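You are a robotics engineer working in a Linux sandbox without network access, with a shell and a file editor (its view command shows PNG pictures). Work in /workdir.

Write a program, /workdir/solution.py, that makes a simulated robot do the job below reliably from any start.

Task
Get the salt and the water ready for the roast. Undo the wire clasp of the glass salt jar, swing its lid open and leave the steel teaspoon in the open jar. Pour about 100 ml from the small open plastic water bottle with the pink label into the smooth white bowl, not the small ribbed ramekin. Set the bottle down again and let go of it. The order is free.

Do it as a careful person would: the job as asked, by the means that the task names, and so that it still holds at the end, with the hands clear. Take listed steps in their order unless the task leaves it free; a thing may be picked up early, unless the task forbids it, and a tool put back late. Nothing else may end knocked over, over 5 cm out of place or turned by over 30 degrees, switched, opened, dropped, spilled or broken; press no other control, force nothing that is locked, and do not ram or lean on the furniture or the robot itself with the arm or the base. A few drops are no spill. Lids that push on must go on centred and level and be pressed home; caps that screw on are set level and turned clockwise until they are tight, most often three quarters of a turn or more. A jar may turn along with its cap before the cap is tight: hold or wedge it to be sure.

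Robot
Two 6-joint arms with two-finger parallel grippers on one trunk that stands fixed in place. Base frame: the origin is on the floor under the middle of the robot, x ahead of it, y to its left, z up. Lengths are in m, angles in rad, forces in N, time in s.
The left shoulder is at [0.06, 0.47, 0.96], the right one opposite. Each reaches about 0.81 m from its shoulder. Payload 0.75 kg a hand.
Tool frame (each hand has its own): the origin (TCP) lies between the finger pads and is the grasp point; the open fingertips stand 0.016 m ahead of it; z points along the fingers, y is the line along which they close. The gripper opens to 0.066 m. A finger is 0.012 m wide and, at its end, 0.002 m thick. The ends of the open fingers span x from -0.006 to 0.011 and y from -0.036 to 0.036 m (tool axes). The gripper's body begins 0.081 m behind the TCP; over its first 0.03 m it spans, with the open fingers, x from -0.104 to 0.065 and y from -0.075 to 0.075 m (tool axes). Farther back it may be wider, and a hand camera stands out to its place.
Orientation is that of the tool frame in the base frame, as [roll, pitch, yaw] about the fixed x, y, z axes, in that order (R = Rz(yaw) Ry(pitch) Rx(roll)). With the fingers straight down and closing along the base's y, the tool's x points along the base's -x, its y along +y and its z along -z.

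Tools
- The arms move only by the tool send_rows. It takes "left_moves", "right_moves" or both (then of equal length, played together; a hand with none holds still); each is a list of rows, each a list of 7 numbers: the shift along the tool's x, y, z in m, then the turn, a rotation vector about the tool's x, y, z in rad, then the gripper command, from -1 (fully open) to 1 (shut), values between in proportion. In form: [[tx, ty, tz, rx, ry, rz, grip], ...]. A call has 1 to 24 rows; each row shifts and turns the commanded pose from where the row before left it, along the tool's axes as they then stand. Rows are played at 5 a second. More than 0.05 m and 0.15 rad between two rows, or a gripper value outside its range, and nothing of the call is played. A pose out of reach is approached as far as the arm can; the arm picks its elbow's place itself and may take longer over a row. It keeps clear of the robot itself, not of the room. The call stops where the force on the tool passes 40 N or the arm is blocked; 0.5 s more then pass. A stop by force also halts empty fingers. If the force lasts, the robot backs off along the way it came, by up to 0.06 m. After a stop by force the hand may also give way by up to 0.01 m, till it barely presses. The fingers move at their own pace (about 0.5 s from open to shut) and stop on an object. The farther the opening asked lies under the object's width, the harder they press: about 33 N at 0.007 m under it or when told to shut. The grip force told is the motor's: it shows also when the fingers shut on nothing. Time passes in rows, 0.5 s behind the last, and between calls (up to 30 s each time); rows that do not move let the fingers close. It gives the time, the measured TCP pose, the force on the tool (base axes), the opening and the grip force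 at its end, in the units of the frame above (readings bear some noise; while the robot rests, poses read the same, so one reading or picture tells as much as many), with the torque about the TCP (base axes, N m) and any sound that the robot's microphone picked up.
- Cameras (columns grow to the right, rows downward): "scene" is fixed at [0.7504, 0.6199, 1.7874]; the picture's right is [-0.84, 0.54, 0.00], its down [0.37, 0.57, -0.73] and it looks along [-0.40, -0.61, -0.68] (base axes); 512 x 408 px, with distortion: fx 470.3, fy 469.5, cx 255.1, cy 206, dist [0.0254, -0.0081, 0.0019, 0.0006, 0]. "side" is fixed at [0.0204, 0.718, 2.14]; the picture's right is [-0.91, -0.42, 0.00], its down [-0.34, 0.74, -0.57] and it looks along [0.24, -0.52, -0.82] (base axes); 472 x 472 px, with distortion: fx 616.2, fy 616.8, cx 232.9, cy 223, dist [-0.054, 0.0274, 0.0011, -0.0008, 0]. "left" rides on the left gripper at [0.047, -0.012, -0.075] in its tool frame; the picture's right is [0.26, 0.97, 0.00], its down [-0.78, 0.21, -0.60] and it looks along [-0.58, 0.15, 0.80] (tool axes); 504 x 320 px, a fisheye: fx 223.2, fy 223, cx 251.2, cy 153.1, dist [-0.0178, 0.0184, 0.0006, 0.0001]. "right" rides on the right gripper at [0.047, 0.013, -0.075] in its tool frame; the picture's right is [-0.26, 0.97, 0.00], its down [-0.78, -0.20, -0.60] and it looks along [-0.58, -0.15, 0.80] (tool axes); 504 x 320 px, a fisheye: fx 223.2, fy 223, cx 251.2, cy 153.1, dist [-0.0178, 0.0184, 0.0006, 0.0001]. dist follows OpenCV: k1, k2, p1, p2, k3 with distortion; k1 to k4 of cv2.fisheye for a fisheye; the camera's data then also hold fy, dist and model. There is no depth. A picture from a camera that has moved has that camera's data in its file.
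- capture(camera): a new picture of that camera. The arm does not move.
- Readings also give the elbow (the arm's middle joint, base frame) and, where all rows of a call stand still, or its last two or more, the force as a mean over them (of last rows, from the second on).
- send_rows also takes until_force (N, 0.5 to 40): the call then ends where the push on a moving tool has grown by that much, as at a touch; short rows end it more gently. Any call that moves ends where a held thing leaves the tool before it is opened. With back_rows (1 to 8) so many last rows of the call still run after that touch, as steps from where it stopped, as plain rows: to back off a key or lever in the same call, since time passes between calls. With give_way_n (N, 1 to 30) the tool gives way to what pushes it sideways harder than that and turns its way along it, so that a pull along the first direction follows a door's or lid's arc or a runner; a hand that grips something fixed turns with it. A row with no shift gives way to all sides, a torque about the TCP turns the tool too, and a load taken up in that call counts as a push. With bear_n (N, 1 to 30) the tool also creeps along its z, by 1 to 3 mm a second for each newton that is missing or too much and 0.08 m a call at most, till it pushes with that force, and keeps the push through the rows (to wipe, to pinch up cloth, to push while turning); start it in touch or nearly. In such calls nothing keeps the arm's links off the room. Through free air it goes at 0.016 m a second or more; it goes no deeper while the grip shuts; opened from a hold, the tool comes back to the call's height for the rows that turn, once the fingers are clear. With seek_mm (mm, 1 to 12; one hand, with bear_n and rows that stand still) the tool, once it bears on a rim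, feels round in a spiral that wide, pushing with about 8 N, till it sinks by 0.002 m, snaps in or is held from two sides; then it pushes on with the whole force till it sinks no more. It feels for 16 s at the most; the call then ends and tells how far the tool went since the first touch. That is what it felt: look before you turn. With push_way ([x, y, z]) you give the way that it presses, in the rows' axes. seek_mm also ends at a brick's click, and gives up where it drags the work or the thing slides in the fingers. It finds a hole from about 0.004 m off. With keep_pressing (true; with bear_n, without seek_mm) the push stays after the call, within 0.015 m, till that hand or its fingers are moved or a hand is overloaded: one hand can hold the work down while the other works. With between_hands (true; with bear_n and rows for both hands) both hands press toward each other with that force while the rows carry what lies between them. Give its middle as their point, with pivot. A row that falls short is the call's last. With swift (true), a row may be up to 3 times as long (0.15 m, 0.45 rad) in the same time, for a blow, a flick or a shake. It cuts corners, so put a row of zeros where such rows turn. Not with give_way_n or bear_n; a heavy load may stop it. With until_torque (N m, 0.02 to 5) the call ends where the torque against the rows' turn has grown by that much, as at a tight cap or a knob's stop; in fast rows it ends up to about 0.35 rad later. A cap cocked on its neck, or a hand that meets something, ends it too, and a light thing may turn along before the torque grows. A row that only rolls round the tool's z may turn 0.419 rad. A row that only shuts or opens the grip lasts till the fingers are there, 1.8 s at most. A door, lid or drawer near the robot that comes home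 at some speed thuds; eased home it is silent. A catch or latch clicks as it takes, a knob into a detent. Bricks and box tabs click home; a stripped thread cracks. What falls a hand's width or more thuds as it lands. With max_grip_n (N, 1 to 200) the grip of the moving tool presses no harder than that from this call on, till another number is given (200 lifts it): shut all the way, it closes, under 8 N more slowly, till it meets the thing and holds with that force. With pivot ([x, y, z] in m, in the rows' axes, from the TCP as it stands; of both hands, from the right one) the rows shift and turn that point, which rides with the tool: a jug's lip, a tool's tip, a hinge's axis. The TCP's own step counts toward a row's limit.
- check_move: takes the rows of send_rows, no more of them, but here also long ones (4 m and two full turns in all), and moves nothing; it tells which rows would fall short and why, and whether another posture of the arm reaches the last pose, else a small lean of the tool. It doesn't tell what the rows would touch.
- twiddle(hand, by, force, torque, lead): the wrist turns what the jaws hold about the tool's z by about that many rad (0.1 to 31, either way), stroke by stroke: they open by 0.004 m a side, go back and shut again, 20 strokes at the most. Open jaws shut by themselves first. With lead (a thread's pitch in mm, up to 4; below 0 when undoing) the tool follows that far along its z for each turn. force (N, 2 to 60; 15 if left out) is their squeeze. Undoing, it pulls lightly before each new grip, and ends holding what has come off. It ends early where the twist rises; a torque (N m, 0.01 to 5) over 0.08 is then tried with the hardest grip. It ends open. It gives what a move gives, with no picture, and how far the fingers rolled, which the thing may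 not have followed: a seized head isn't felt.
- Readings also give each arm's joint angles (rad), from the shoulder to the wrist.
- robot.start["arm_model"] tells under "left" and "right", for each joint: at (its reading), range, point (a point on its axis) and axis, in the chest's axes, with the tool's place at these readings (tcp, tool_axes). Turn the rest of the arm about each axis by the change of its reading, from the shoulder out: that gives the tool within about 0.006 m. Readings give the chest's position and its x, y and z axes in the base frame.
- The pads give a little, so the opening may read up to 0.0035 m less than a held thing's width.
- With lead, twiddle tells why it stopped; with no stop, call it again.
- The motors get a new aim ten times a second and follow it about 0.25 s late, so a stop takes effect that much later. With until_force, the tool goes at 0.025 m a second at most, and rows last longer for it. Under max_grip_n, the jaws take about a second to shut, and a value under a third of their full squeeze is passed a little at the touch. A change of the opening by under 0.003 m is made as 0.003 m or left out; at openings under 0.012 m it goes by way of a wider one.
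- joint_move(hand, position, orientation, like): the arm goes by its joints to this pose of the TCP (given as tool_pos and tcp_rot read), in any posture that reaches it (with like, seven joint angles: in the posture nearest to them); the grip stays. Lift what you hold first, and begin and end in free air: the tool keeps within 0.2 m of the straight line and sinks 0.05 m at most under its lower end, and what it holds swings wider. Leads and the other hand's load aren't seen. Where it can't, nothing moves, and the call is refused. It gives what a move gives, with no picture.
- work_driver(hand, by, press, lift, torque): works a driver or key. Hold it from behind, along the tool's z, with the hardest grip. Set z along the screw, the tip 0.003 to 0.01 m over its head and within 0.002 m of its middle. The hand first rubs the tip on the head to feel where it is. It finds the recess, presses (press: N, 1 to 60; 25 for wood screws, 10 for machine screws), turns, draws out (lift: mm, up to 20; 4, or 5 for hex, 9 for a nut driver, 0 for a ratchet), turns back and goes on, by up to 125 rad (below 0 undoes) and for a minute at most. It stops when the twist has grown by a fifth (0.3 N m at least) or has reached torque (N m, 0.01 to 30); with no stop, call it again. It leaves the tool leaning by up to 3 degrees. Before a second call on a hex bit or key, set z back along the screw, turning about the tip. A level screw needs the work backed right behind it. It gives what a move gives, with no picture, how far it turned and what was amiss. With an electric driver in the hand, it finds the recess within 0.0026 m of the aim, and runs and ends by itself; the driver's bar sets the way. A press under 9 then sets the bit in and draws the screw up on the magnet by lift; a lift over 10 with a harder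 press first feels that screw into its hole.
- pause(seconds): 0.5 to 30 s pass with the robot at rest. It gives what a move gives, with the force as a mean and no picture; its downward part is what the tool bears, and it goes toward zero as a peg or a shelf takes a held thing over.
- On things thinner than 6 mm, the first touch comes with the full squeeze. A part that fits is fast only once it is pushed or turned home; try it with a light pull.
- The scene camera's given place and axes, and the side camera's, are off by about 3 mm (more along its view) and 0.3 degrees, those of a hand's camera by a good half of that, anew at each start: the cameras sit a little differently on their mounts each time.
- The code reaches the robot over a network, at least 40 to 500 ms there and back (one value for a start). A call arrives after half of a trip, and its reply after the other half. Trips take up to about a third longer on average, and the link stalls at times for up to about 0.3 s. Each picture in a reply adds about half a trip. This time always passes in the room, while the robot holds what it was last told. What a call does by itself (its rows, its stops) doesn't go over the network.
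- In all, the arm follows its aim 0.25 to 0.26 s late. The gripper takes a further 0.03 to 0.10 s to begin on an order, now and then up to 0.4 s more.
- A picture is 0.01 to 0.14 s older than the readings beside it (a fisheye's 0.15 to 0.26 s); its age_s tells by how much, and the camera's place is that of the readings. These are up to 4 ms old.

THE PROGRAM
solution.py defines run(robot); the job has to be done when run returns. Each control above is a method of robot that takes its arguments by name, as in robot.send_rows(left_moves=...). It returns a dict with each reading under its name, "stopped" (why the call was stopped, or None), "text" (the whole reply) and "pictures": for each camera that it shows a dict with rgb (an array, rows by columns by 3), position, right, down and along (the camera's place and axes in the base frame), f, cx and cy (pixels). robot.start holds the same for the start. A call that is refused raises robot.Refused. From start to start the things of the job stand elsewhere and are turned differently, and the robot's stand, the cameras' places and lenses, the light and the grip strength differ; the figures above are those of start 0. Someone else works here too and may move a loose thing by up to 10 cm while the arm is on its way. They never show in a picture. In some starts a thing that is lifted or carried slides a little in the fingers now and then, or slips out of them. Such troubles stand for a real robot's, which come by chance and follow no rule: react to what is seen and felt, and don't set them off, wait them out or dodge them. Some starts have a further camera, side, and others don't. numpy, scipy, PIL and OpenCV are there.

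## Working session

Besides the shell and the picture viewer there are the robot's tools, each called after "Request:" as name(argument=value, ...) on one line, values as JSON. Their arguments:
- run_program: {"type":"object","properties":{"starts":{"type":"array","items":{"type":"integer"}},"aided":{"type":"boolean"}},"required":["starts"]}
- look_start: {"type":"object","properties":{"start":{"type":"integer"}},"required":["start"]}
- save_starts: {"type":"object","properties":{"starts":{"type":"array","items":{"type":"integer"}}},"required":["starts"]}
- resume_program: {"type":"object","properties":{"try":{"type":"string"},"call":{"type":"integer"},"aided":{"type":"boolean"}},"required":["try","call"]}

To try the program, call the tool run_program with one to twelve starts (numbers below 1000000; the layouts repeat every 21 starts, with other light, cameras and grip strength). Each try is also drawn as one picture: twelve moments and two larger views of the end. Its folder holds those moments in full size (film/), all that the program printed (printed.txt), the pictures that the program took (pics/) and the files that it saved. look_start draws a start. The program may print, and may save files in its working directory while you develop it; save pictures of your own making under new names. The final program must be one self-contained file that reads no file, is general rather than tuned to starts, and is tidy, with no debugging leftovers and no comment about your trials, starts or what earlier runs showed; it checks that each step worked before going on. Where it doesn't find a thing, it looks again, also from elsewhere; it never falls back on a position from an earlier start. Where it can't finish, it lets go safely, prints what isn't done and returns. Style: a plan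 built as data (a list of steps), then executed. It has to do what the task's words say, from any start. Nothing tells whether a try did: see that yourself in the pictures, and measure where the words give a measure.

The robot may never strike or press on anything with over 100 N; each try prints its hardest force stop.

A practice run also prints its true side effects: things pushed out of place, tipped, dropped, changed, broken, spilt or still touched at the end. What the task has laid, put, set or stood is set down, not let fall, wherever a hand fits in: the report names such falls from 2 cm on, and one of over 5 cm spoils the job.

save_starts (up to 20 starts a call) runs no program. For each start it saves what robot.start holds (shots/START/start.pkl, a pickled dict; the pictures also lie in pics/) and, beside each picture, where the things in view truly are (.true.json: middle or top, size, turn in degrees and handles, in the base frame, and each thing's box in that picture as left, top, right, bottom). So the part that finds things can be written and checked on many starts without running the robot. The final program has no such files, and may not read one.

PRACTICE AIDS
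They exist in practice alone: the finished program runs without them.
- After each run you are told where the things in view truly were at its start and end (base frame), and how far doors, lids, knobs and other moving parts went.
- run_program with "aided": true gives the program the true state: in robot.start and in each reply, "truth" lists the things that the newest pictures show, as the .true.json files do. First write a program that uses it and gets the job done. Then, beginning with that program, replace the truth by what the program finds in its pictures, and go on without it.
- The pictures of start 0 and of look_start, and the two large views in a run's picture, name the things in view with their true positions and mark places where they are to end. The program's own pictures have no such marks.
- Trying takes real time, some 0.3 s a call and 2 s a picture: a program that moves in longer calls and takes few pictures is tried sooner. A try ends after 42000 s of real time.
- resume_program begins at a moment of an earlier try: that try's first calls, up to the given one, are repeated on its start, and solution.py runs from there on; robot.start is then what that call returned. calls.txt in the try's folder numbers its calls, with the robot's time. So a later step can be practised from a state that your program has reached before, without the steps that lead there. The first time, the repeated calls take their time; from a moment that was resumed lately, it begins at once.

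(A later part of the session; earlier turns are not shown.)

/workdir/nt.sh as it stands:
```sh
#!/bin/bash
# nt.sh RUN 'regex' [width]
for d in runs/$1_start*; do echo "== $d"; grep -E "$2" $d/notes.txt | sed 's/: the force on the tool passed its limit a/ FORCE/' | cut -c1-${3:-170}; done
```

Request:
run_program(starts=[43,53,55,60,44,46], aided=true)

```text
start 43: the program ran to its end; ended at 771 s after 533 calls; force stops 0; side effects: none; picture: runs/028_start43/film.png
truly, at the start (base frame, m): wire clasp middle [0.454, -0.201, 1.029], turned to 0.0 degrees (shut 0.0, open 150.0); salt jar lid middle [0.478, -0.149, 1.03], turned to -0.0 degrees (shut 0.0, open 125.0); teaspoon middle [0.461, 0.04, 0.897], turned 120.0 degrees; salt jar middle [0.478, -0.149, 0.954], turned -25.0 degrees; water bottle middle [0.63, 0.018, 0.971], turned 37.0 degrees; white bowl middle [0.714, -0.177, 0.925], turned 101.0 degrees; potato chunk middle [0.38, -0.468, 0.963], turned -29.0 degrees; rosemary sprig middle [0.421, -0.447, 0.959], turned 14.0 degrees; potato chunk middle [0.321, -0.499, 0.97], turned -120.0 degrees; potato chunk middle [0.416, -0.447, 0.931], turned -54.0 degrees; green pepper strip middle [0.464, -0.418, 0.939], turned 179.0 degrees; rosemary sprig middle [0.422, -0.478, 0.966], turned -92.0 degrees; potato chunk middle [0.341, -0.484, 0.936], turned 79.0 degrees; potato chunk middle [0.454, -0.437, 0.939], turned 109.0 degrees; potato chunk middle [0.376, -0.468, 0.93], turned 132.0 degrees; water bottle cap middle [0.5, 0.22, 0.898], turned 180.0 degrees
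truly, at the end (base frame, m): wire clasp middle [0.452, -0.217, 0.984], turned to 133.3 degrees (shut 0.0, open 150.0); salt jar lid middle [0.515, -0.064, 1.063], turned to 125.0 degrees (shut 0.0, open 125.0); teaspoon middle [0.489, -0.159, 0.98], turned 118.0 degrees; salt jar middle [0.48, -0.148, 0.954], turned -22.0 degrees; water bottle middle [0.458, -0.275, 0.971], turned 21.0 degrees; white bowl middle [0.714, -0.177, 0.925], turned 101.0 degrees; potato chunk middle [0.321, -0.499, 0.97], turned -120.0 degrees; green pepper strip middle [0.337, -0.536, 0.951], turned -23.0 degrees; potato chunk middle [0.38, -0.468, 0.963], turned -29.0 degrees; potato chunk middle [0.341, -0.484, 0.936], turned 79.0 degrees; red onion slice middle [0.377, -0.509, 0.952], turned 2.0 degrees; tomato wedge middle [0.348, -0.522, 0.928], turned 149.0 degrees; rosemary sprig middle [0.419, -0.518, 0.973], turned -146.0 degrees; rosemary sprig middle [0.422, -0.478, 0.966], turned -92.0 degrees; potato chunk middle [0.341, -0.551, 0.93], turned 170.0 degrees; green pepper strip middle [0.394, -0.531, 0.95], turned 172.0 degrees
truly, parts that move: wire clasp turns from 0 (shut) to 150 (open) degrees: 0 at the start, 0 to 133.3 on the way, 133.3 at the end; salt jar lid turns from 0 (shut) to 125 (open) degrees: -0 at the start, -0 to 125 on the way, 125 at the end; cutlery drawer slides from 0 (shut) to 400 (open) mm: 0 at the start, 0 to 0 on the way, 0 at the end

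start 53: the program ran to its end; ended at 571 s after 472 calls; force stops 0; side effects: none; picture: runs/028_start53/film.png
truly, at the start (base frame, m): wire clasp middle [0.347, -0.137, 1.029], turned to 0.0 degrees (shut 0.0, open 150.0); salt jar lid middle [0.404, -0.134, 1.03], turned to -0.0 degrees (shut 0.0, open 125.0); teaspoon middle [0.361, -0.021, 0.897], turned -160.0 degrees; salt jar middle [0.404, -0.134, 0.954], turned -87.0 degrees; water bottle middle [0.587, 0.086, 0.971], turned -95.0 degrees; white bowl middle [0.666, -0.074, 0.925], turned -67.0 degrees; potato chunk middle [0.271, -0.449, 0.97], turned -120.0 degrees; rosemary sprig middle [0.369, -0.468, 0.973], turned -146.0 degrees; potato chunk middle [0.331, -0.418, 0.963], turned -29.0 degrees; red onion slice middle [0.327, -0.459, 0.952], turned 2.0 degrees; green pepper strip middle [0.287, -0.486, 0.951], turned -23.0 degrees; rosemary sprig middle [0.372, -0.428, 0.966], turned -92.0 degrees; green pepper strip middle [0.344, -0.481, 0.95], turned 172.0 degrees; white onion slice middle [0.333, -0.553, 0.959], turned -90.0 degrees; potato chunk middle [0.291, -0.434, 0.936], turned 79.0 degrees; rosemary sprig middle [0.371, -0.397, 0.959], turned 14.0 degrees
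truly, at the end (base frame, m): wire clasp middle [0.333, -0.133, 0.982], turned to 139.6 degrees (shut 0.0, open 150.0); salt jar lid middle [0.496, -0.133, 1.063], turned to 125.0 degrees (shut 0.0, open 125.0); teaspoon middle [0.416, -0.141, 0.98], turned 175.0 degrees; salt jar middle [0.405, -0.133, 0.954], turned -90.0 degrees; water bottle middle [0.395, 0.139, 0.971], turned -103.0 degrees; white bowl middle [0.666, -0.133, 0.925], turned -66.0 degrees; potato chunk middle [0.271, -0.449, 0.97], turned -120.0 degrees; green pepper strip middle [0.287, -0.486, 0.951], turned -23.0 degrees; potato chunk middle [0.331, -0.418, 0.963], turned -29.0 degrees; red onion slice middle [0.327, -0.459, 0.952], turned 2.0 degrees; rosemary sprig middle [0.369, -0.468, 0.973], turned -146.0 degrees; potato chunk middle [0.291, -0.434, 0.936], turned 79.0 degrees; white onion slice middle [0.333, -0.553, 0.959], turned -90.0 degrees; tomato wedge middle [0.298, -0.472, 0.928], turned 149.0 degrees; green pepper strip middle [0.344, -0.481, 0.95], turned 172.0 degrees; potato chunk middle [0.313, -0.561, 0.953], turned 150.0 degrees
truly, parts that move: wire clasp turns from 0 (shut) to 150 (open) degrees: 0 at the start, 0 to 139.6 on the way, 139.6 at the end; salt jar lid turns from 0 (shut) to 125 (open) degrees: -0 at the start, -0 to 125 on the way, 125 at the end; cutlery drawer slides from 0 (shut) to 400 (open) mm: 0 at the start, 0 to 0 on the way, 0 at the end

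start 55: the program ran to its end; ended at 730 s after 483 calls; force stops 0; side effects: none; picture: runs/028_start55/film.png
truly, at the start (base frame, m): wire clasp middle [0.335, -0.138, 1.029], turned to 0.0 degrees (shut 0.0, open 150.0); salt jar lid middle [0.387, -0.161, 1.03], turned to -0.0 degrees (shut 0.0, open 125.0); teaspoon middle [0.489, 0.071, 0.897], turned -46.0 degrees; salt jar middle [0.387, -0.161, 0.954], turned -114.0 degrees; water bottle middle [0.594, 0.116, 0.971], turned -166.0 degrees; white bowl middle [0.687, -0.138, 0.925], turned -80.0 degrees; potato chunk middle [0.271, -0.449, 0.97], turned -120.0 degrees; rosemary sprig middle [0.369, -0.468, 0.973], turned -146.0 degrees; potato chunk middle [0.331, -0.418, 0.963], turned -29.0 degrees; red onion slice middle [0.327, -0.459, 0.952], turned 2.0 degrees; green pepper strip middle [0.287, -0.486, 0.951], turned -23.0 degrees; rosemary sprig middle [0.372, -0.428, 0.966], turned -92.0 degrees; green pepper strip middle [0.344, -0.481, 0.95], turned 172.0 degrees; white onion slice middle [0.333, -0.553, 0.959], turned -90.0 degrees; potato chunk middle [0.291, -0.434, 0.936], turned 79.0 degrees; rosemary sprig middle [0.371, -0.397, 0.959], turned 14.0 degrees
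truly, at the end (base frame, m): wire clasp middle [0.322, -0.13, 0.983], turned to 136.7 degrees (shut 0.0, open 150.0); salt jar lid middle [0.471, -0.199, 1.063], turned to 125.0 degrees (shut 0.0, open 125.0); teaspoon middle [0.371, -0.141, 0.976], turned -67.0 degrees; salt jar middle [0.388, -0.161, 0.954], turned -115.0 degrees; water bottle middle [0.396, -0.003, 0.971], turned 153.0 degrees; white bowl middle [0.687, -0.138, 0.925], turned -80.0 degrees; potato chunk middle [0.271, -0.449, 0.97], turned -120.0 degrees; green pepper strip middle [0.287, -0.486, 0.951], turned -23.0 degrees; potato chunk middle [0.331, -0.418, 0.963], turned -29.0 degrees; red onion slice middle [0.327, -0.459, 0.952], turned 2.0 degrees; rosemary sprig middle [0.369, -0.468, 0.973], turned -146.0 degrees; potato chunk middle [0.291, -0.434, 0.936], turned 79.0 degrees; white onion slice middle [0.333, -0.553, 0.959], turned -90.0 degrees; potato chunk middle [0.313, -0.561, 0.953], turned 150.0 degrees; green pepper strip middle [0.344, -0.481, 0.95], turned 172.0 degrees; tomato wedge middle [0.298, -0.472, 0.928], turned 149.0 degrees
truly, parts that move: wire clasp turns from 0 (shut) to 150 (open) degrees: 0 at the start, 0 to 136.7 on the way, 136.7 at the end; salt jar lid turns from 0 (shut) to 125 (open) degrees: -0 at the start, -0 to 125 on the way, 125 at the end; cutlery drawer slides from 0 (shut) to 400 (open) mm: 0 at the start, 0 to 0 on the way, 0 at the end

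start 60: the program ran to its end; ended at 662 s after 544 calls; force stops 0; side effects: none; picture: runs/028_start60/film.png
truly, at the start (base frame, m): wire clasp middle [0.441, -0.116, 1.029], turned to 0.0 degrees (shut 0.0, open 150.0); salt jar lid middle [0.384, -0.119, 1.03], turned to -0.0 degrees (shut 0.0, open 125.0); teaspoon middle [0.405, 0.003, 0.897], turned -31.0 degrees; salt jar middle [0.384, -0.119, 0.954], turned 93.0 degrees; water bottle middle [0.586, 0.169, 0.971], turned 152.0 degrees; white bowl middle [0.671, -0.158, 0.925], turned 90.0 degrees; potato chunk middle [0.33, -0.418, 0.963], turned -29.0 degrees; rosemary sprig middle [0.371, -0.397, 0.959], turned 14.0 degrees; potato chunk middle [0.271, -0.449, 0.97], turned -120.0 degrees; rosemary sprig middle [0.372, -0.428, 0.966], turned -92.0 degrees; potato chunk middle [0.366, -0.397, 0.931], turned -54.0 degrees; green pepper strip middle [0.414, -0.368, 0.939], turned 179.0 degrees; potato chunk middle [0.404, -0.387, 0.939], turned 109.0 degrees; potato chunk middle [0.291, -0.434, 0.936], turned 79.0 degrees; potato chunk middle [0.326, -0.418, 0.93], turned 132.0 degrees; water bottle cap middle [0.45, 0.27, 0.898], turned 180.0 degrees
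truly, at the end (base frame, m): wire clasp middle [0.455, -0.117, 0.982], turned to 142.0 degrees (shut 0.0, open 150.0); salt jar lid middle [0.292, -0.125, 1.063], turned to 125.0 degrees (shut 0.0, open 125.0); teaspoon middle [0.393, -0.11, 0.981], turned -138.0 degrees; salt jar middle [0.383, -0.12, 0.954], turned 93.0 degrees; water bottle middle [0.396, 0.158, 0.971], turned 172.0 degrees; white bowl middle [0.671, -0.158, 0.925], turned 90.0 degrees; potato chunk middle [0.271, -0.449, 0.97], turned -120.0 degrees; green pepper strip middle [0.287, -0.486, 0.951], turned -23.0 degrees; potato chunk middle [0.33, -0.418, 0.963], turned -29.0 degrees; red onion slice middle [0.327, -0.459, 0.952], turned 2.0 degrees; rosemary sprig middle [0.369, -0.468, 0.973], turned -146.0 degrees; potato chunk middle [0.291, -0.434, 0.936], turned 79.0 degrees; white onion slice middle [0.333, -0.553, 0.959], turned -90.0 degrees; green pepper strip middle [0.344, -0.481, 0.95], turned 172.0 degrees; tomato wedge middle [0.298, -0.472, 0.928], turned 149.0 degrees; potato chunk middle [0.313, -0.561, 0.953], turned 150.0 degrees
truly, parts that move: wire clasp turns from 0 (shut) to 150 (open) degrees: 0 at the start, 0 to 142 on the way, 142 at the end; salt jar lid turns from 0 (shut) to 125 (open) degrees: -0 at the start, -0 to 125 on the way, 125 at the end; cutlery drawer slides from 0 (shut) to 400 (open) mm: 0 at the start, 0 to 0 on the way, 0 at the end

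start 44: the program ran to its end; ended at 768 s after 584 calls; force stops 1, the hardest at 40 N; side effects: none; picture: runs/028_start44/film.png
truly, at the start (base frame, m): wire clasp middle [0.458, -0.066, 1.029], turned to 0.0 degrees (shut 0.0, open 150.0); salt jar lid middle [0.457, -0.123, 1.03], turned to -0.0 degrees (shut 0.0, open 125.0); teaspoon middle [0.374, -0.083, 0.897], turned 93.0 degrees; salt jar middle [0.457, -0.123, 0.954], turned 178.0 degrees; water bottle middle [0.463, 0.162, 0.971], turned 120.0 degrees; white bowl middle [0.681, -0.125, 0.925], turned 160.0 degrees; potato chunk middle [0.331, -0.418, 0.963], turned -29.0 degrees; rosemary sprig middle [0.371, -0.397, 0.959], turned 14.0 degrees; potato chunk middle [0.271, -0.449, 0.97], turned -120.0 degrees; green pepper strip middle [0.415, -0.368, 0.939], turned 179.0 degrees; rosemary sprig middle [0.372, -0.428, 0.966], turned -92.0 degrees; potato chunk middle [0.366, -0.397, 0.931], turned -54.0 degrees; potato chunk middle [0.404, -0.387, 0.939], turned 109.0 degrees; water bottle cap middle [0.45, 0.27, 0.898], turned -180.0 degrees; rosemary sprig middle [0.497, -0.353, 0.966], turned 134.0 degrees; potato chunk middle [0.291, -0.434, 0.936], turned 79.0 degrees
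truly, at the end (base frame, m): wire clasp middle [0.453, -0.053, 0.982], turned to 140.0 degrees (shut 0.0, open 150.0); salt jar lid middle [0.453, -0.216, 1.063], turned to 125.0 degrees (shut 0.0, open 125.0); teaspoon middle [0.459, -0.131, 0.977], turned 167.0 degrees; salt jar middle [0.453, -0.125, 0.954], turned 180.0 degrees; water bottle middle [0.397, 0.121, 0.971], turned 78.0 degrees; white bowl middle [0.681, -0.125, 0.925], turned 160.0 degrees; potato chunk middle [0.271, -0.449, 0.97], turned -120.0 degrees; green pepper strip middle [0.287, -0.486, 0.951], turned -23.0 degrees; potato chunk middle [0.331, -0.418, 0.963], turned -29.0 degrees; red onion slice middle [0.327, -0.459, 0.952], turned 2.0 degrees; rosemary sprig middle [0.369, -0.468, 0.973], turned -146.0 degrees; potato chunk middle [0.291, -0.434, 0.936], turned 79.0 degrees; white onion slice middle [0.333, -0.553, 0.959], turned -90.0 degrees; green pepper strip middle [0.344, -0.481, 0.95], turned 172.0 degrees; tomato wedge middle [0.298, -0.472, 0.928], turned 149.0 degrees; potato chunk middle [0.313, -0.561, 0.953], turned 150.0 degrees
truly, parts that move: wire clasp turns from 0 (shut) to 150 (open) degrees: 0 at the start, 0 to 140 on the way, 140 at the end; salt jar lid turns from 0 (shut) to 125 (open) degrees: -0 at the start, -0 to 125 on the way, 125 at the end; cutlery drawer slides from 0 (shut) to 400 (open) mm: 0 at the start, 0 to 0 on the way, 0 at the end

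start 46: the program ran to its end; ended at 528 s after 437 calls; force stops 0; side effects: none; picture: runs/028_start46/film.png
truly, at the start (base frame, m): wire clasp middle [0.403, -0.02, 1.029], turned to 0.0 degrees (shut 0.0, open 150.0); salt jar lid middle [0.46, -0.02, 1.03], turned to -0.0 degrees (shut 0.0, open 125.0); teaspoon middle [0.409, 0.116, 0.897], turned 105.0 degrees; salt jar middle [0.46, -0.02, 0.954], turned -90.0 degrees; water bottle middle [0.46, 0.322, 0.971], turned -19.0 degrees; white bowl middle [0.63, 0.013, 0.925], turned -157.0 degrees; rosemary sprig middle [0.318, -0.423, 0.968], turned 165.0 degrees; tomato wedge middle [0.294, -0.487, 0.95], turned -65.0 degrees; tomato wedge middle [0.334, -0.482, 0.949], turned -5.0 degrees; white onion slice middle [0.283, -0.403, 0.959], turned -90.0 degrees; rosemary sprig middle [0.345, -0.448, 0.95], turned 126.0 degrees; red pepper strip middle [0.29, -0.43, 0.944], turned -9.0 degrees; potato chunk middle [0.263, -0.411, 0.953], turned 150.0 degrees; rosemary sprig middle [0.384, -0.479, 0.953], turned -64.0 degrees; potato chunk middle [0.289, -0.461, 0.929], turned -5.0 degrees; potato chunk middle [0.341, -0.52, 0.937], turned -99.0 degrees
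truly, at the end (base frame, m): wire clasp middle [0.388, -0.012, 0.985], turned to 130.1 degrees (shut 0.0, open 150.0); salt jar lid middle [0.554, -0.021, 1.063], turned to 125.0 degrees (shut 0.0, open 125.0); teaspoon middle [0.465, -0.027, 0.98], turned 93.0 degrees; salt jar middle [0.463, -0.016, 0.954], turned -93.0 degrees; water bottle middle [0.46, 0.321, 0.971], turned -8.0 degrees; white bowl middle [0.63, 0.013, 0.925], turned -157.0 degrees; white onion slice middle [0.283, -0.403, 0.959], turned -90.0 degrees; rosemary sprig middle [0.318, -0.423, 0.968], turned 165.0 degrees; tomato wedge middle [0.294, -0.487, 0.95], turned -65.0 degrees; potato chunk middle [0.263, -0.411, 0.953], turned 150.0 degrees; red pepper strip middle [0.29, -0.43, 0.944], turned -9.0 degrees; tomato wedge middle [0.334, -0.482, 0.949], turned -5.0 degrees; potato chunk middle [0.289, -0.461, 0.929], turned -5.0 degrees; rosemary sprig middle [0.345, -0.448, 0.95], turned 126.0 degrees; green pepper strip middle [0.237, -0.336, 0.951], turned -23.0 degrees; pan handle middle [0.24, -0.427, 0.922], turned to -0.0 degrees (shut 0.0, open 95.0)
truly, parts that move: wire clasp turns from 0 (shut) to 150 (open) degrees: 0 at the start, 0 to 130.1 on the way, 130.1 at the end; salt jar lid turns from 0 (shut) to 125 (open) degrees: -0 at the start, -0 to 125 on the way, 125 at the end; cutlery drawer slides from 0 (shut) to 400 (open) mm: 0 at the start, 0 to 0 on the way, 0 at the end; pan handle turns from 0 (shut) to 95 (open) degrees: -0 at the start, -0 to -0 on the way, -0 at the end
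```

```bash
cd /workdir && ./nt.sh 028 'TROUBLE|STOP|POURED|water plan|MOVED|touch down|leaning|spoon plan|stood|cpu|heard' 150 | head -100; cat runs/028_start*/printed.txt | head
```

```text
== runs/028_start43
63 v22 t63 water plan right 1.326 [0.54 0.04 0.89]
114 v32 t151 stood [0.5348 0.0463 0.8914] 0.455
214 v58 t311 POURED 190.000 91.000 99.000
230 v62 t335 stood [0.4733 -0.2782 0.8961] 0.421
404 v94 t570 spoon plan right left [0.52 0.12 0.89 0.7854]
436 v99 t640 touch down [5 6.299 6.399]
488 v104 t713 touch down [6.136 8.632 9.646 9.59]
529 v110 t766 leaning 0.306
532 v110 t771 cpu 86.769
== runs/028_start44
63 v22 t51 water plan right 1.326 [0.4 0.12 0.89]
114 v32 t136 stood [0.4005 0.1123 0.8928] 0.320
209 v58 t270 POURED 210.000 110.000 100.000
230 v62 t295 stood [0.3973 0.1219 0.8914] 0.521
404 v93 t490 spoon plan right None None
439 v98 t568 touch down [1.401 2.601 3.401 3.4]
447 v99 t578 TROUBLE there is no free way to stand the spoon in the jar
461 v99 t597 spoon plan right None None
526 v110 t703 touch down [1.499 1.598 1.597 1.597 1.595 1.696]
527 v110 t704    STOP stopped in row 1 (right hand): the force on the tool passed its limit  ([1.028 0.321 1.772 -0.663 0.862 2.745] [1.5 -0.3 -2.5 0.
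578 v116 t762 leaning 0.192
583 v116 t768 cpu 145.979
== runs/028_start46
62 v22 t48 water plan left 1.222 None
152 v48 t193 POURED 185.000 85.000 100.000
166 v52 t208 stood [0.4553 0.3188 0.8931] 0.538
334 v84 t390 spoon plan left None None
398 v95 t487 touch down [0.7395 1.565 3.696 4.423 7.827 9.929 12.73 12.86 12.87]
433 v101 t523 leaning 0.253
437 v101 t528 cpu 84.211
== runs/028_start53
62 v22 t47 water plan right 1.222 [0.4 0.14 0.89]
116 v32 t128 stood [0.3971 0.1406 0.892] 0.569
123 v33 t135 MOVED bowl [0.672 -0.084] [0.672 -0.142] 0.005 1.498 1.472
211 v58 t255 POURED 219.000 113.000 106.000
229 v62 t273 stood [0.397 0.1404 0.8858] 0.576
376 v94 t427 spoon plan left None None
432 v105 t526 touch down [7.732 11.44 12.93 14.52 15.12 15.11]
468 v111 t566 leaning 0.218
472 v111 t571 cpu 97.167
== runs/028_start55
62 v22 t67 water plan right 1.222 [0.4 0.04 0.89]
110 v32 t157 stood [0.3979 0.0393 0.8921] 0.563
209 v58 t323 POURED 159.000 64.000 95.000
227 v62 t348 stood [0.4176 -0.0012 0.8819] 0.380
382 v94 t558 spoon plan left None None
440 v105 t670 touch down [2.898 4.793 7.689 7.682 8.064]
478 v111 t723 leaning 0.167
482 v111 t730 cpu 91.854
== runs/028_start60
63 v22 t51 water plan right 1.222 [0.4 0.14 0.89]
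111 v32 t132 stood [0.3994 0.1384 0.8911] 0.534
211 v59 t271 POURED 160.000 64.000 96.000
229 v63 t292 stood [0.3949 0.1604 0.8899] 0.532
396 v95 t482 spoon plan right None None
436 v99 t543 touch down [5.211 6.109 7.207]
437 v99 t545 TROUBLE the spoon is not in the fingers
439 v99 t549 spoon plan right None None
496 v109 t612 touch down [3.397 3.997 3.997]
537 v115 t658 leaning 0.205
540 v115 t662 cpu 76.848
```

View /workdir/runs/028_start43/film.png

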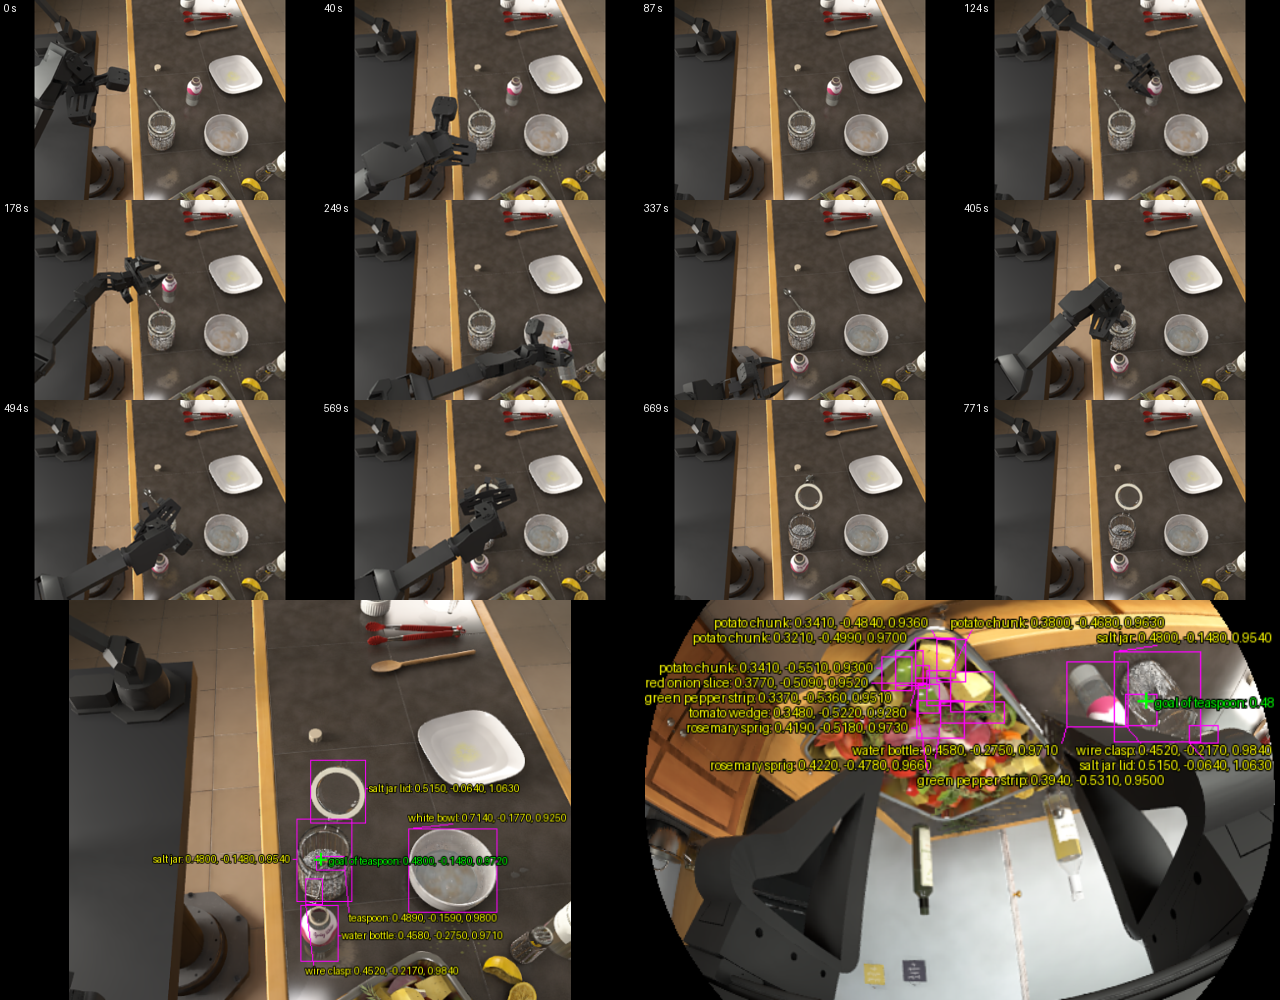

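```bash
cd /workdir && sed -n '/spoon plan/,$p' runs/028_start44/notes.txt | cut -c1-170 | head -70; echo; for s in 43 55; do sed -n '/POURED/,/undo the clasp/p' runs/028_start$s/notes.txt | cut -c1-150|head -14; grep 'truth bottle' runs/028_start$s/notes.txt | tail -3; done
```

```text
404 v93 t490 spoon plan right None None
420 v97 t535 locate spoon [0.3758 -0.0852 0.8898 1.631] 0.285
420 v97 t535 pinch 6.000 [0 -30 180] -0.012
429 v98 t556 spoon at hand [0.3765 -0.0852 0.8893 1.623] 0.343 [0.0007 0 -0.0005 -0.0075]
439 v98 t568 touch down [1.401 2.601 3.401 3.4]
439 v98 t568 down [0.0012 -0.0001 0.0039] (-2.500 0.600 10.600)
440 v98 t570    truth spoon [0.373 -0.083 0.9 106 61]
440 v98 t570 gap 1.700
441 v98 t572    truth spoon [0.373 -0.086 0.958 105 62]
442 v98 t574    truth spoon [0.37 -0.09 1.033 105 56]
444 v98 t576    truth spoon [0.404 -0.109 1.095 48 76]
445 v98 t577    truth spoon [0.415 -0.139 1.14 -13 101]
447 v99 t578 jar before spoon ([0.4539 -0.1274 1.036] 0.468) [0.4547 -0.1262 1.036]
447 v99 t578 TROUBLE there is no free way to stand the spoon in the jar
448 v99 t580    truth spoon [0.409 -0.144 1.19 -14 102]
448 v99 t580 STEP leave the teaspoon in the jar
449 v99 t582    truth spoon [0.409 -0.104 1.116 46 77]
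450 v99 t583    truth spoon [0.369 -0.089 1.033 102 57]
452 v99 t585    truth spoon [0.372 -0.081 0.965 103 62]
454 v99 t588    truth spoon [0.37 -0.085 0.906 102 63]
455 v99 t589    truth spoon [0.373 -0.083 0.908 102 63]
456 v99 t590    truth spoon [0.37 -0.086 0.904 102 63]
457 v99 t591    truth spoon [0.371 -0.082 0.909 103 62]
458 v99 t592    truth spoon [0.371 -0.086 0.906 103 63]
459 v99 t594    truth spoon [0.373 -0.083 0.904 103 62]
460 v99 t596    truth spoon [0.369 -0.085 0.897 107 0]
461 v99 t597 spoon plan right None None
484 v104 t654 locate jar [0.4542 -0.1269 1.037] 0.475
487 v105 t657 lid [89.5 124.6] 0.413
504 v109 t672 locate spoon [0.3703 -0.0847 0.8895 1.851] 0.260
504 v109 t672 pinch 5.607 [-10 -30 180] -0.031
516 v110 t691 spoon at hand [0.3735 -0.088 0.886 1.863] 0.262 [0.0032 -0.0033 -0.0035 0.0125]
526 v110 t703 touch down [1.499 1.598 1.597 1.597 1.595 1.696]
526 v110 t703 down [0.001 0.0003 0.0069] (-8.700 -4.500 28.400)
527 v110 t704    truth spoon [0.367 -0.085 0.897 126 18]
527 v110 t704    STOP stopped in row 1 (right hand): the force on the tool passed its limit  ([1.028 0.321 1.772 -0.663 0.862 2.745] [1.5 -0.3 -2.5 0.44 -0.11 0.16])
527 v110 t704 gap 8.200
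528 v110 t706    truth spoon [0.365 -0.087 0.952 120 62]
529 v110 t707    truth spoon [0.368 -0.084 0.958 119 61]
530 v110 t708    truth spoon [0.368 -0.087 1.033 120 53]
532 v110 t710    truth spoon [0.382 -0.143 1.167 105 59]
534 v110 t712    truth spoon [0.423 -0.148 1.158 89 78]
536 v111 t713 jar before spoon ([0.4549 -0.1266 1.036] 0.492) [0.4542 -0.1269 1.037]
536 v111 t713 stand 2.325 (2.513 0.401 0.000 0.046)
537 v111 t715    truth spoon [0.405 -0.201 1.226 107 52]
539 v111 t717    truth spoon [0.452 -0.191 1.148 121 54]
540 v111 t719    truth spoon [0.464 -0.137 1.103 171 88]
542 v111 t720    truth spoon [0.466 -0.138 1.104 170 87]
543 v111 t722    truth spoon [0.467 -0.137 1.102 172 88]
544 v111 t722    truth spoon [0.466 -0.138 1.097 172 88]
545 v111 t724    truth spoon [0.467 -0.14 1.104 172 88]
546 v111 t726    truth spoon [0.457 -0.133 1.029 170 87]
547 v111 t727    truth spoon [0.457 -0.129 1.025 172 88]
548 v111 t729    truth spoon [0.455 -0.132 1.004 172 88]
548 v111 t729 in [-0.0003 -0.0015 -0.0013] (-0.800 -3.900 3.200)
549 v111 t732    truth spoon [0.46 -0.132 0.979 168 85]
569 v114 t755    truth spoon [0.459 -0.132 0.977 167 84]
578 v116 t762 locate jar [0.4547 -0.1262 1.037] 0.478
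578 v116 t762 leaning 0.192
578 v116 t762 STEP take the hands away
583 v116 t768 cpu 145.979

214 v58 t311 POURED 190.000 91.000 99.000
214 v58 t311 STEP set the bottle down
217 v59 t316    REFUSED joint_move it found no way there; nothing moved
223 v60 t324 held [0.0697 0.0001 0.0178] [-0.9786 -0.02 -0.2047] 0.592
225 v61 t326 held [0.0694 -0.0008 0.0174] [-0.9798 -0.0125 -0.1998] 0.593
226 v61 t329    truth bottle [0.455 -0.277 0.972 21 3]
228 v61 t332    truth bottle [0.458 -0.275 0.971 21 0]
230 v62 t335 stood [0.4733 -0.2782 0.8961] 0.421
230 v62 t335 STEP undo the clasp
112 v31 t149    truth bottle [0.531 0.044 0.971 23 0]
226 v61 t329    truth bottle [0.455 -0.277 0.972 21 3]
228 v61 t332    truth bottle [0.458 -0.275 0.971 21 0]
209 v58 t323 POURED 159.000 64.000 95.000
209 v58 t323 STEP set the bottle down
219 v60 t336 held [0.0755 0.0005 0.023] [-0.9519 -0.025 -0.3055] 0.604
221 v61 t339 held [0.0831 0.0009 0.0251] [-0.9473 -0.02 -0.3197] 0.555
223 v61 t343    truth bottle [0.395 -0.004 0.973 153 2]
224 v61 t344    truth bottle [0.396 -0.003 0.971 153 0]
227 v62 t348 stood [0.4176 -0.0012 0.8819] 0.380
227 v62 t348 STEP undo the clasp
108 v31 t155    truth bottle [0.396 0.042 0.971 174 0]
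223 v61 t343    truth bottle [0.395 -0.004 0.973 153 2]
224 v61 t344    truth bottle [0.396 -0.003 0.971 153 0]
```

```bash
cd /workdir && cat src/f_fit.py | sed -n 1,313p
```

```text
# ---------------------------------------------------------------- fitting outlines in close views

def shown(view, pixels):
    return pick(view.free, pixels) > 0.9


def rise(view, image, high, low, half):
    """How much higher the image is at the points high than at their partners low, from -1 to 1."""
    a, b = view.project(high), view.project(low)
    step = pick(image, a) - pick(image, b)
    return step / (np.abs(step) + half) * (shown(view, a) & shown(view, b))


def change(view, one, other):
    """How much the colour differs between the points and their partners, from 0 to 1."""
    a, b = view.project(one), view.project(other)
    step = np.sqrt(sum((pick(c, a) - pick(c, b)) ** 2 for c in view.colours))
    return step / (step + 0.4) * (shown(view, a) & shown(view, b))


def streak(view, starts, ends, apart):
    """How well thin things show along these lines, against what lies so far apart on both sides."""
    line = np.linspace(starts, ends, 12, axis=-2)
    aside = apart * unit(np.cross((ends - starts)[..., None, :], view.p - line))
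    return (np.minimum(change(view, line, line + aside), change(view, line, line - aside))
            - change(view, line + aside, line - aside) / 2).mean(-1)


def fit(score, start, reach):
    """Climb with wide pairs of points first, then with close ones."""
    rough, _ = climb(lambda g: score(g, 0.002), start, reach, 9, 2)
    return climb(lambda g: score(g, 0.0008), rough, np.array(reach) / 8, 5, 4)


# The jar: its place is the middle of the pale ring on the shut lid.

def ring_score(views, centres, apart, radii=LID_RING, turn=np.eye(3)):
    """How well pale rings between these radii, turned so from level, show round the centres."""
    pale, dark = (centres[:, None] + np.vstack([circle((0, 0), radii[0] + s, 0), circle((0, 0), radii[1] - s, 0)])
                  @ np.swapaxes(turn, -1, -2) for s in (apart, -apart))
    return np.mean([rise(v, v.shade, pale, dark, 0.15).mean(1) for v in views], 0)


def rim_score(views, centres, apart):
    """The open jar is known by the thin dark line of its rim."""
    return -ring_score(views, centres + MOUTH, apart, RIM)


def fit_shut_jar(views, start, reach):
    return fit(functools.partial(ring_score, views), start, [reach, reach, reach * 2 / 3])


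def fit_open_jar(views, start, reach):
    rough, _ = climb(lambda g: rim_score(views, g, 0.0015), start, [reach, reach, reach / 2], (17, 17, 5), 1)
    return climb(lambda g: rim_score(views, g, 0.001), rough, [0.003, 0.003, 0.006], 5, 4)


def fit_jar(views, start, reach=0.024):
    return max(fit_shut_jar(views, start, reach), fit_open_jar(views, start, reach), key=lambda found: found[1])


def is_open(views, place):
    return rim_score(views, place[None], 0.001)[0] > ring_score(views, place[None], 0.001)[0]


# Points of the jar, from its place: x runs toward the clasp.
CLASP_PIVOT, LID_HINGE = np.array([0.056, 0, -0.033]), np.array([-0.054, 0, -0.013])
CLASP_TOP, CLASP_BAR, CLASP_HALF_WIDTH = np.array([0.06, 0, 0.009]), np.array([0.056, 0, -0.003]), 0.0115
SEAL_MIDDLE, SEAL = np.array([0.0, 0.0, -0.017]), (0.0385, 0.049)
JAR_RADIUS, LID_RADIUS, LID_TOP = 0.049, 0.046, 0.005
TOP_ENDS, BAR_ENDS, PIVOT_ENDS = (point + np.outer([-width, width], [0, CLASP_HALF_WIDTH, 0])
                                  for point, width in ((CLASP_TOP, 0.85), (CLASP_BAR, 1), (CLASP_PIVOT, 1)))
CLASP_WIRES = np.array([TOP_ENDS, BAR_ENDS, *zip(TOP_ENDS, BAR_ENDS), *zip(BAR_ENDS, PIVOT_ENDS)])


def seal_score(views, place, yaws, angles):
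    """How well the white seal of a lid shows that is swung open by these angles."""
    turn, swing = rot(np.outer(yaws, UP)), rot(np.outer(angles, [0, -1, 0]))
    middle = LID_HINGE + swing @ (SEAL_MIDDLE - LID_HINGE)
    return ring_score(views, place + (turn @ middle[..., None])[..., 0], 0.0018, SEAL, turn @ swing)


def fit_lid(views, place):
    """The jar's bearing and the angle of its open lid, and how clearly that shows."""
    rough, _ = climb(lambda g: seal_score(views, place, *g.T), [0, 1.75], [np.pi, 0.5], (91, 11), 1)
    return climb(lambda g: seal_score(views, place, *g.T), rough, [0.07, 0.1], 5, 3)


def clasp_score(views, centre, yaws, angles):
    """How well wire loops at these bearings, swung out by these angles, show in the views."""
    side = np.array([0, CLASP_HALF_WIDTH, 0])
    top, bar = CLASP_TOP - CLASP_PIVOT, CLASP_BAR - CLASP_PIVOT
    loop = np.vstack([np.linspace(top - 0.7 * side, top + 0.7 * side, 7), np.linspace(bar - side, bar + side, 7),
                      np.linspace(top + 0.9 * side, bar / 2 + side, 7), np.linspace(top - 0.9 * side, bar / 2 - side, 7)])
    swung = CLASP_PIVOT + loop @ np.swapaxes(rot(np.outer(angles, [0, 1, 0])), 1, 2)
    points = centre + swung @ np.swapaxes(rot(np.outer(yaws, UP)), 1, 2)
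    total = seen = 0
    for view in views:
        back, pixels = view.p - points, view.project(points)
        nearest = ((centre - points)[..., :2] * back[..., :2]).sum(-1) / (back[..., :2] ** 2).sum(-1)
        passing = points + back * np.clip(nearest, 0, np.maximum((centre[2] - points[..., 2]) / back[..., 2], 0))[..., None]
        clear = shown(view, pixels) & (np.linalg.norm((passing - centre)[..., :2], axis=-1) > JAR_RADIUS - 0.002)
        total, seen = total + (pick(view.wires, pixels) * clear).sum(1), seen + clear.sum(1)
    return total / (seen + 0.3 * len(loop))


def find_clasp(views, centre, angle):
    """The bearing at which the clasp shows best, swung out by this angle."""
    yaws = np.radians(np.arange(360.0))
    scores = clasp_score(views, centre, yaws, np.full(360, angle))
    return yaws[ndimage.gaussian_filter1d(scores, 1.5, mode="wrap").argmax()]


def fit_clasp(views, centre, yaw):
    """The bearing of the clasp and the angle by which it is swung out, and how clearly that shows."""
    return climb(lambda g: clasp_score(views, centre, *g.T), [yaw, 1.3], [0.2, 1.3], (11, 41), 2)


def swung(points, angle):
    """Points of the shut clasp, when it is swung out by this angle."""
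    return CLASP_PIVOT + (points - CLASP_PIVOT) @ rot_y(angle).T


def fit_gap(view, jar, clasp):
    """The jar's place, moved across the line of sight till one close view shows the clasp and the lid there."""
    across = np.linalg.svd([jar.point(CLASP_BAR) - view.p])[2][1:]
    wires, front = jar.point(swung(CLASP_WIRES, clasp)), heading(jar.yaw + np.linspace(-0.8, 0.8, 24))

    def score(g):
        shifts = (g @ across)[:, None]
        edges = [rise(view, view.shade, *(jar.place + shifts + (radius + s * inward) * front for s in (1, -1)), 0.15)
                 for radius, inward in zip(LID_RING, (0.001, -0.001))]
        return streak(view, wires[:, 0] + shifts, wires[:, 1] + shifts, 0.0022).mean(1) + np.mean(edges, (0, 2))

    best, value = climb(score, [0, 0], [0.005, 0.005], 11, 3)
    return jar.place + best @ across, value


# The bowl: its place is the middle of its rim.

def fit_bowl(views, start, reach=0.024):
    def score(centres, apart):
        inner, outer = (centres[:, None] + circle((0, 0), BOWL_RADIUS + s * apart, 0) for s in (-1.5, 1.5))
        return np.mean([rise(v, v.shade, inner, outer, 0.2).mean(1) for v in views], 0)
    return fit(score, start, [reach, reach, reach / 4])


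# The spoon: its pose is the spot on the counter under its middle, and the way that its bowl points.
# At these distances from its middle it has these half widths and heights.
SPOON = np.array([[-0.07, 0.004, 0.003], [-0.05, 0.0042, 0.004], [-0.02, 0.003, 0.01], [0.01, 0.0026, 0.012],
                  [0.025, 0.0032, 0.011], [0.031, 0.0105, 0.011], [0.04, 0.0145, 0.009], [0.05, 0.0145, 0.009],
                  [0.06, 0.012, 0.009], [0.068, 0.004, 0.008], [0.07, 0.0, 0.008]])


def spoon_score(views, poses, apart):
    along = np.r_[np.linspace(-0.068, 0.024, 14), np.linspace(0.029, 0.066, 10)]
    width, height = (np.interp(along, SPOON[:, 0], SPOON[:, i]) for i in (1, 2))
    edge = np.column_stack([along, width, height])
    outward = unit(np.column_stack([-np.gradient(width, along), np.ones_like(along), np.zeros_like(along)]))
    edge = np.vstack([edge, edge * [1, -1, 1], *[SPOON[[0, -1]] * [1, 0, 1]] * 2])
    outward = np.vstack([outward, outward * [1, -1, 1], *[[[-1, 0, 0], [1, 0, 0]]] * 2])
    turns = np.swapaxes(rot(np.outer(poses[:, 3], UP)), 1, 2)
    inside, outside, beyond = (poses[:, None, :3] + (edge + k * apart * outward) @ turns for k in (-1, 1, 3))
    return np.mean([(change(v, inside, outside) - change(v, outside, beyond) / 2).mean(1) for v in views], 0)


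def fit_spoon(views, start, reach=0.024):
    rough, _ = climb(lambda g: spoon_score(views, g, 0.0025), start, [reach, reach, 0, 0.15], (13, 13, 1, 7), 1)
    rough, _ = climb(lambda g: spoon_score(views, g, 0.0015), rough, [0.005, 0.005, 0.006, 0.05], 5, 2)
    return climb(lambda g: spoon_score(views, g, 0.0008), rough, [0.002, 0.002, 0.002, 0.02], 5, 3)


def leaning_spoon(views, place):
    """How clearly a spoon's handle shows that leans from the salt over the rim of the jar at this place."""
    def score(g):
        rim = place + MOUTH + 0.037 * heading(g[:, 0])
        way = place + np.insert(g[:, 1:], 2, -0.12, 1) - rim
        line, edges = np.linspace(rim - 0.15 * way, rim + 0.45 * way, 16, axis=-2), []
        for view, side in itertools.product(views, (1, -1)):
            aside = side * unit(np.cross(way[:, None], view.p - line))
            on, beside, beyond = (line + k * aside for k in (0.0018, 0.0055, 0.0092))
            edges.append(change(view, on, beside) - change(view, beside, beyond))
        return np.mean(edges, (0, 2))

    rough, _ = climb(score, [0, 0, 0], [np.pi, 0.03, 0.03], (73, 7, 7), 1)
    return climb(score, rough, [0.09, 0.01, 0.01], 5, 3)[1]


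# The bottle: its place is the middle of its foot.

LABEL_RADIUS, LABEL_FOOT, BODY_RADIUS, NECK_RING = 0.029, 0.085, 0.028, (0.0143, 0.1465)


def bottle_score(view, feet, axes, apart, from_below):
    """How well bottles with these feet and axes match the label, the sides and the ring on the neck."""
    feet, axes = feet[:, None], np.broadcast_to(axes, feet.shape)[:, None]
    toward = view.p - feet
    toward = toward - (toward * axes).sum(-1, keepdims=True) * axes
    limb = np.arccos(np.minimum(LABEL_RADIUS / np.linalg.norm(toward, axis=-1, keepdims=True), 0.9))
    toward = unit(toward)
    aside = np.cross(axes, toward)

    def wall(angle, radius, height):
        return feet + height * axes + radius * (np.cos(angle) * toward + np.sin(angle) * aside)

    arc = limb * np.linspace(-0.85, 0.85, 16)[:, None]
    hem = rise(view, view.pink, wall(arc, LABEL_RADIUS, LABEL_FOOT + apart),
               wall(arc, LABEL_RADIUS, LABEL_FOOT - apart), 0.2).mean(1)
    sides = limb * np.tile([-1, 1], 8)[:, None]
    total = hem
    for radius, low, high in ((LABEL_RADIUS, 0.087, 0.109), (BODY_RADIUS, 0.015, 0.08)):
        heights = np.linspace(low, high, 16)[:, None]
        total = total + change(view, wall(sides, radius - apart, heights), wall(sides, radius + apart, heights)).mean(1)
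    radius, height = NECK_RING
    if from_below:
        far_hem = change(view, *(wall(np.pi + 1.3 * arc, LABEL_RADIUS, LABEL_FOOT + s * apart) for s in (-1.5, 1.5)))
        collar = change(view, *(wall(1.3 * arc, radius + 0.0012 + s * apart, height + s * apart) for s in (-1, 1)))
        return (total + far_hem.mean(1) + collar.mean(1)) / 5
    around = np.linspace(0, 2 * np.pi, 16, endpoint=False)[:, None]
    collar = [rise(view, view.shade, wall(around, radius, height), wall(around, radius + s, height), 0.15) for s in (-0.004, 0.004)]
    return (total + np.mean(collar, (0, 2))) / 4


def fit_bottle(views, start, reach=0.032):
    from_below = views[0].p[2] < start[2] + LABEL_FOOT
    return fit(lambda g, apart: np.mean([bottle_score(v, g, UP, apart, from_below) for v in views], 0),
               start, [reach, reach, reach / 2])


GRIP_HEIGHT = 0.07
Held = collections.namedtuple("Held", "foot axis")  # the bottle in tool axes


def fit_held(view, held):
    """How the bottle sits in the hand, sought near how it sat before."""
    p, axes = view.tool
    ahead, aside = np.cross([0, 1, 0], held.axis), np.array([0, 1, 0])

    def bottles(g):
        axis = unit(held.axis + g[:, 3:] @ [ahead, aside])
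        return held.foot + GRIP_HEIGHT * (held.axis - axis) + g[:, :3] @ [held.axis, aside, ahead], axis

    def score(g, apart):
        foot, axis = bottles(g)
        return bottle_score(view, p + foot @ axes.T, axis @ axes.T, apart, True) - g**2 @ [0, 0, 150, 0.5, 4]

    best, _ = climb(lambda g: score(g, 0.0015), [-0.012, 0, 0, 0, 0], [0.027, 0, 0.012, 0.24, 0], (19, 1, 9, 7, 1), 1)
    best, value = climb(lambda g: score(g, 0.0006), best, [0.003, 0.003, 0.003, 0.08, 0.04], 5, 4)
    return Held(*(part[0] for part in bottles(best[None]))), value


# The water: its surface is level, and the bottle's inside has this radius at these heights.

INSIDE = np.array([[0.001, 0.024], [0.005, 0.0273], [0.108, 0.0278], [0.113, 0.027], [0.122, 0.0235],
                   [0.137, 0.016], [0.147, 0.0113], [0.163, 0.0113]])
MOUTH_Z, MOUTH_RADIUS = INSIDE[-1]


def water_below(level, tilt):
    """The millilitres that lie below this level over the middle of the foot, in a bottle so tilted."""
    z = np.linspace(INSIDE[0, 0], MOUTH_Z, 163)
    r = np.interp(z, *INSIDE.T)
    wet = np.clip((np.asarray(level)[..., None] - z * np.cos(tilt)) / (r * np.sin(tilt) + 1e-4), -1, 1)
    return (r * r * (np.arccos(-wet) + wet * np.sqrt(1 - wet * wet))).sum(-1) * (z[1] - z[0]) * 1e6


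def water_kept(tilt):
    """The millilitres that stay in the bottle at this tilt."""
    return water_below(MOUTH_Z * np.cos(tilt) - MOUTH_RADIUS * np.sin(tilt), tilt)


def tilt_keeping(volume):
    tilts = np.radians(np.arange(100.0, 50.0, -1))
    return np.interp(volume, [water_kept(tilt) for tilt in tilts], tilts)


VOLUMES = np.arange(10.0, 291.0)


def water_line(view, held, far):
    """For each volume, how sharp an edge shows where its surface meets the near or far wall, and how much is seen."""
    p, axes = view.tool
    foot, axis = p + axes @ held.foot, axes @ held.axis
    eye = view.p - foot
    toward = eye - axis * (eye @ axis)
    limb, aside = np.arccos(BODY_RADIUS / np.linalg.norm(toward)), np.cross(axis, unit(toward))
    arc = np.linspace(-0.8, 0.8, 40)[:, None] * (np.pi - limb if far else limb) + np.pi * far
    wall = INSIDE[1, 1] * (np.cos(arc) * unit(toward) + np.sin(arc) * aside)
    inside = np.maximum(-2 * (wall * (toward - wall)).sum(1) / ((toward - wall) ** 2).sum(1), 0)
    levels = np.linspace(-0.03, 0.17, 201)
    levels = np.interp(VOLUMES, water_below(levels, np.arccos(axis[2])), levels)[:, None]
    edges = []
    for lean in np.linspace(-0.05, 0.05, 9):
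        z = (levels + lean * wall @ aside - wall[:, 2]) / axis[2]
        pixels = [view.project(foot + wall + (z + up / axis[2])[..., None] * axis)
                  for up in np.linspace(-0.0018, 0.0018, 4) * (1 + 0.6 * far)]
        seen = (z > 0.012) & (z + inside * (eye @ axis - z) < LABEL_FOOT - 0.003) & shown(view, pixels[0])
        if far:
            seen &= (levels < eye[2] - 0.004) & (z < LABEL_FOOT + 0.02)
        below, step, above = np.linalg.norm(np.diff([[pick(c, u) for c in view.colours] for u in pixels], axis=0), axis=1)
        beside = (below + above) / 2
        edges.append(((step - beside) / (step + beside + 0.08) * seen).mean(1))
    return np.max(edges, 0), seen.mean(1)


def water_volume(lines, least, most):
    """The volume that the lines of several views agree on, and by how much it beats any other."""
    edge, seen = np.sum([(ndimage.maximum_filter1d(edge, 7), seen) for edge, seen in lines], 0)
    scores = np.where((VOLUMES >= least) & (VOLUMES <= most), ndimage.uniform_filter1d(edge / (seen + 0.4), 7), 0)
    volume = VOLUMES[scores.argmax()]
    return volume, scores.max() - scores[np.abs(VOLUMES - volume) > 12].max()
```

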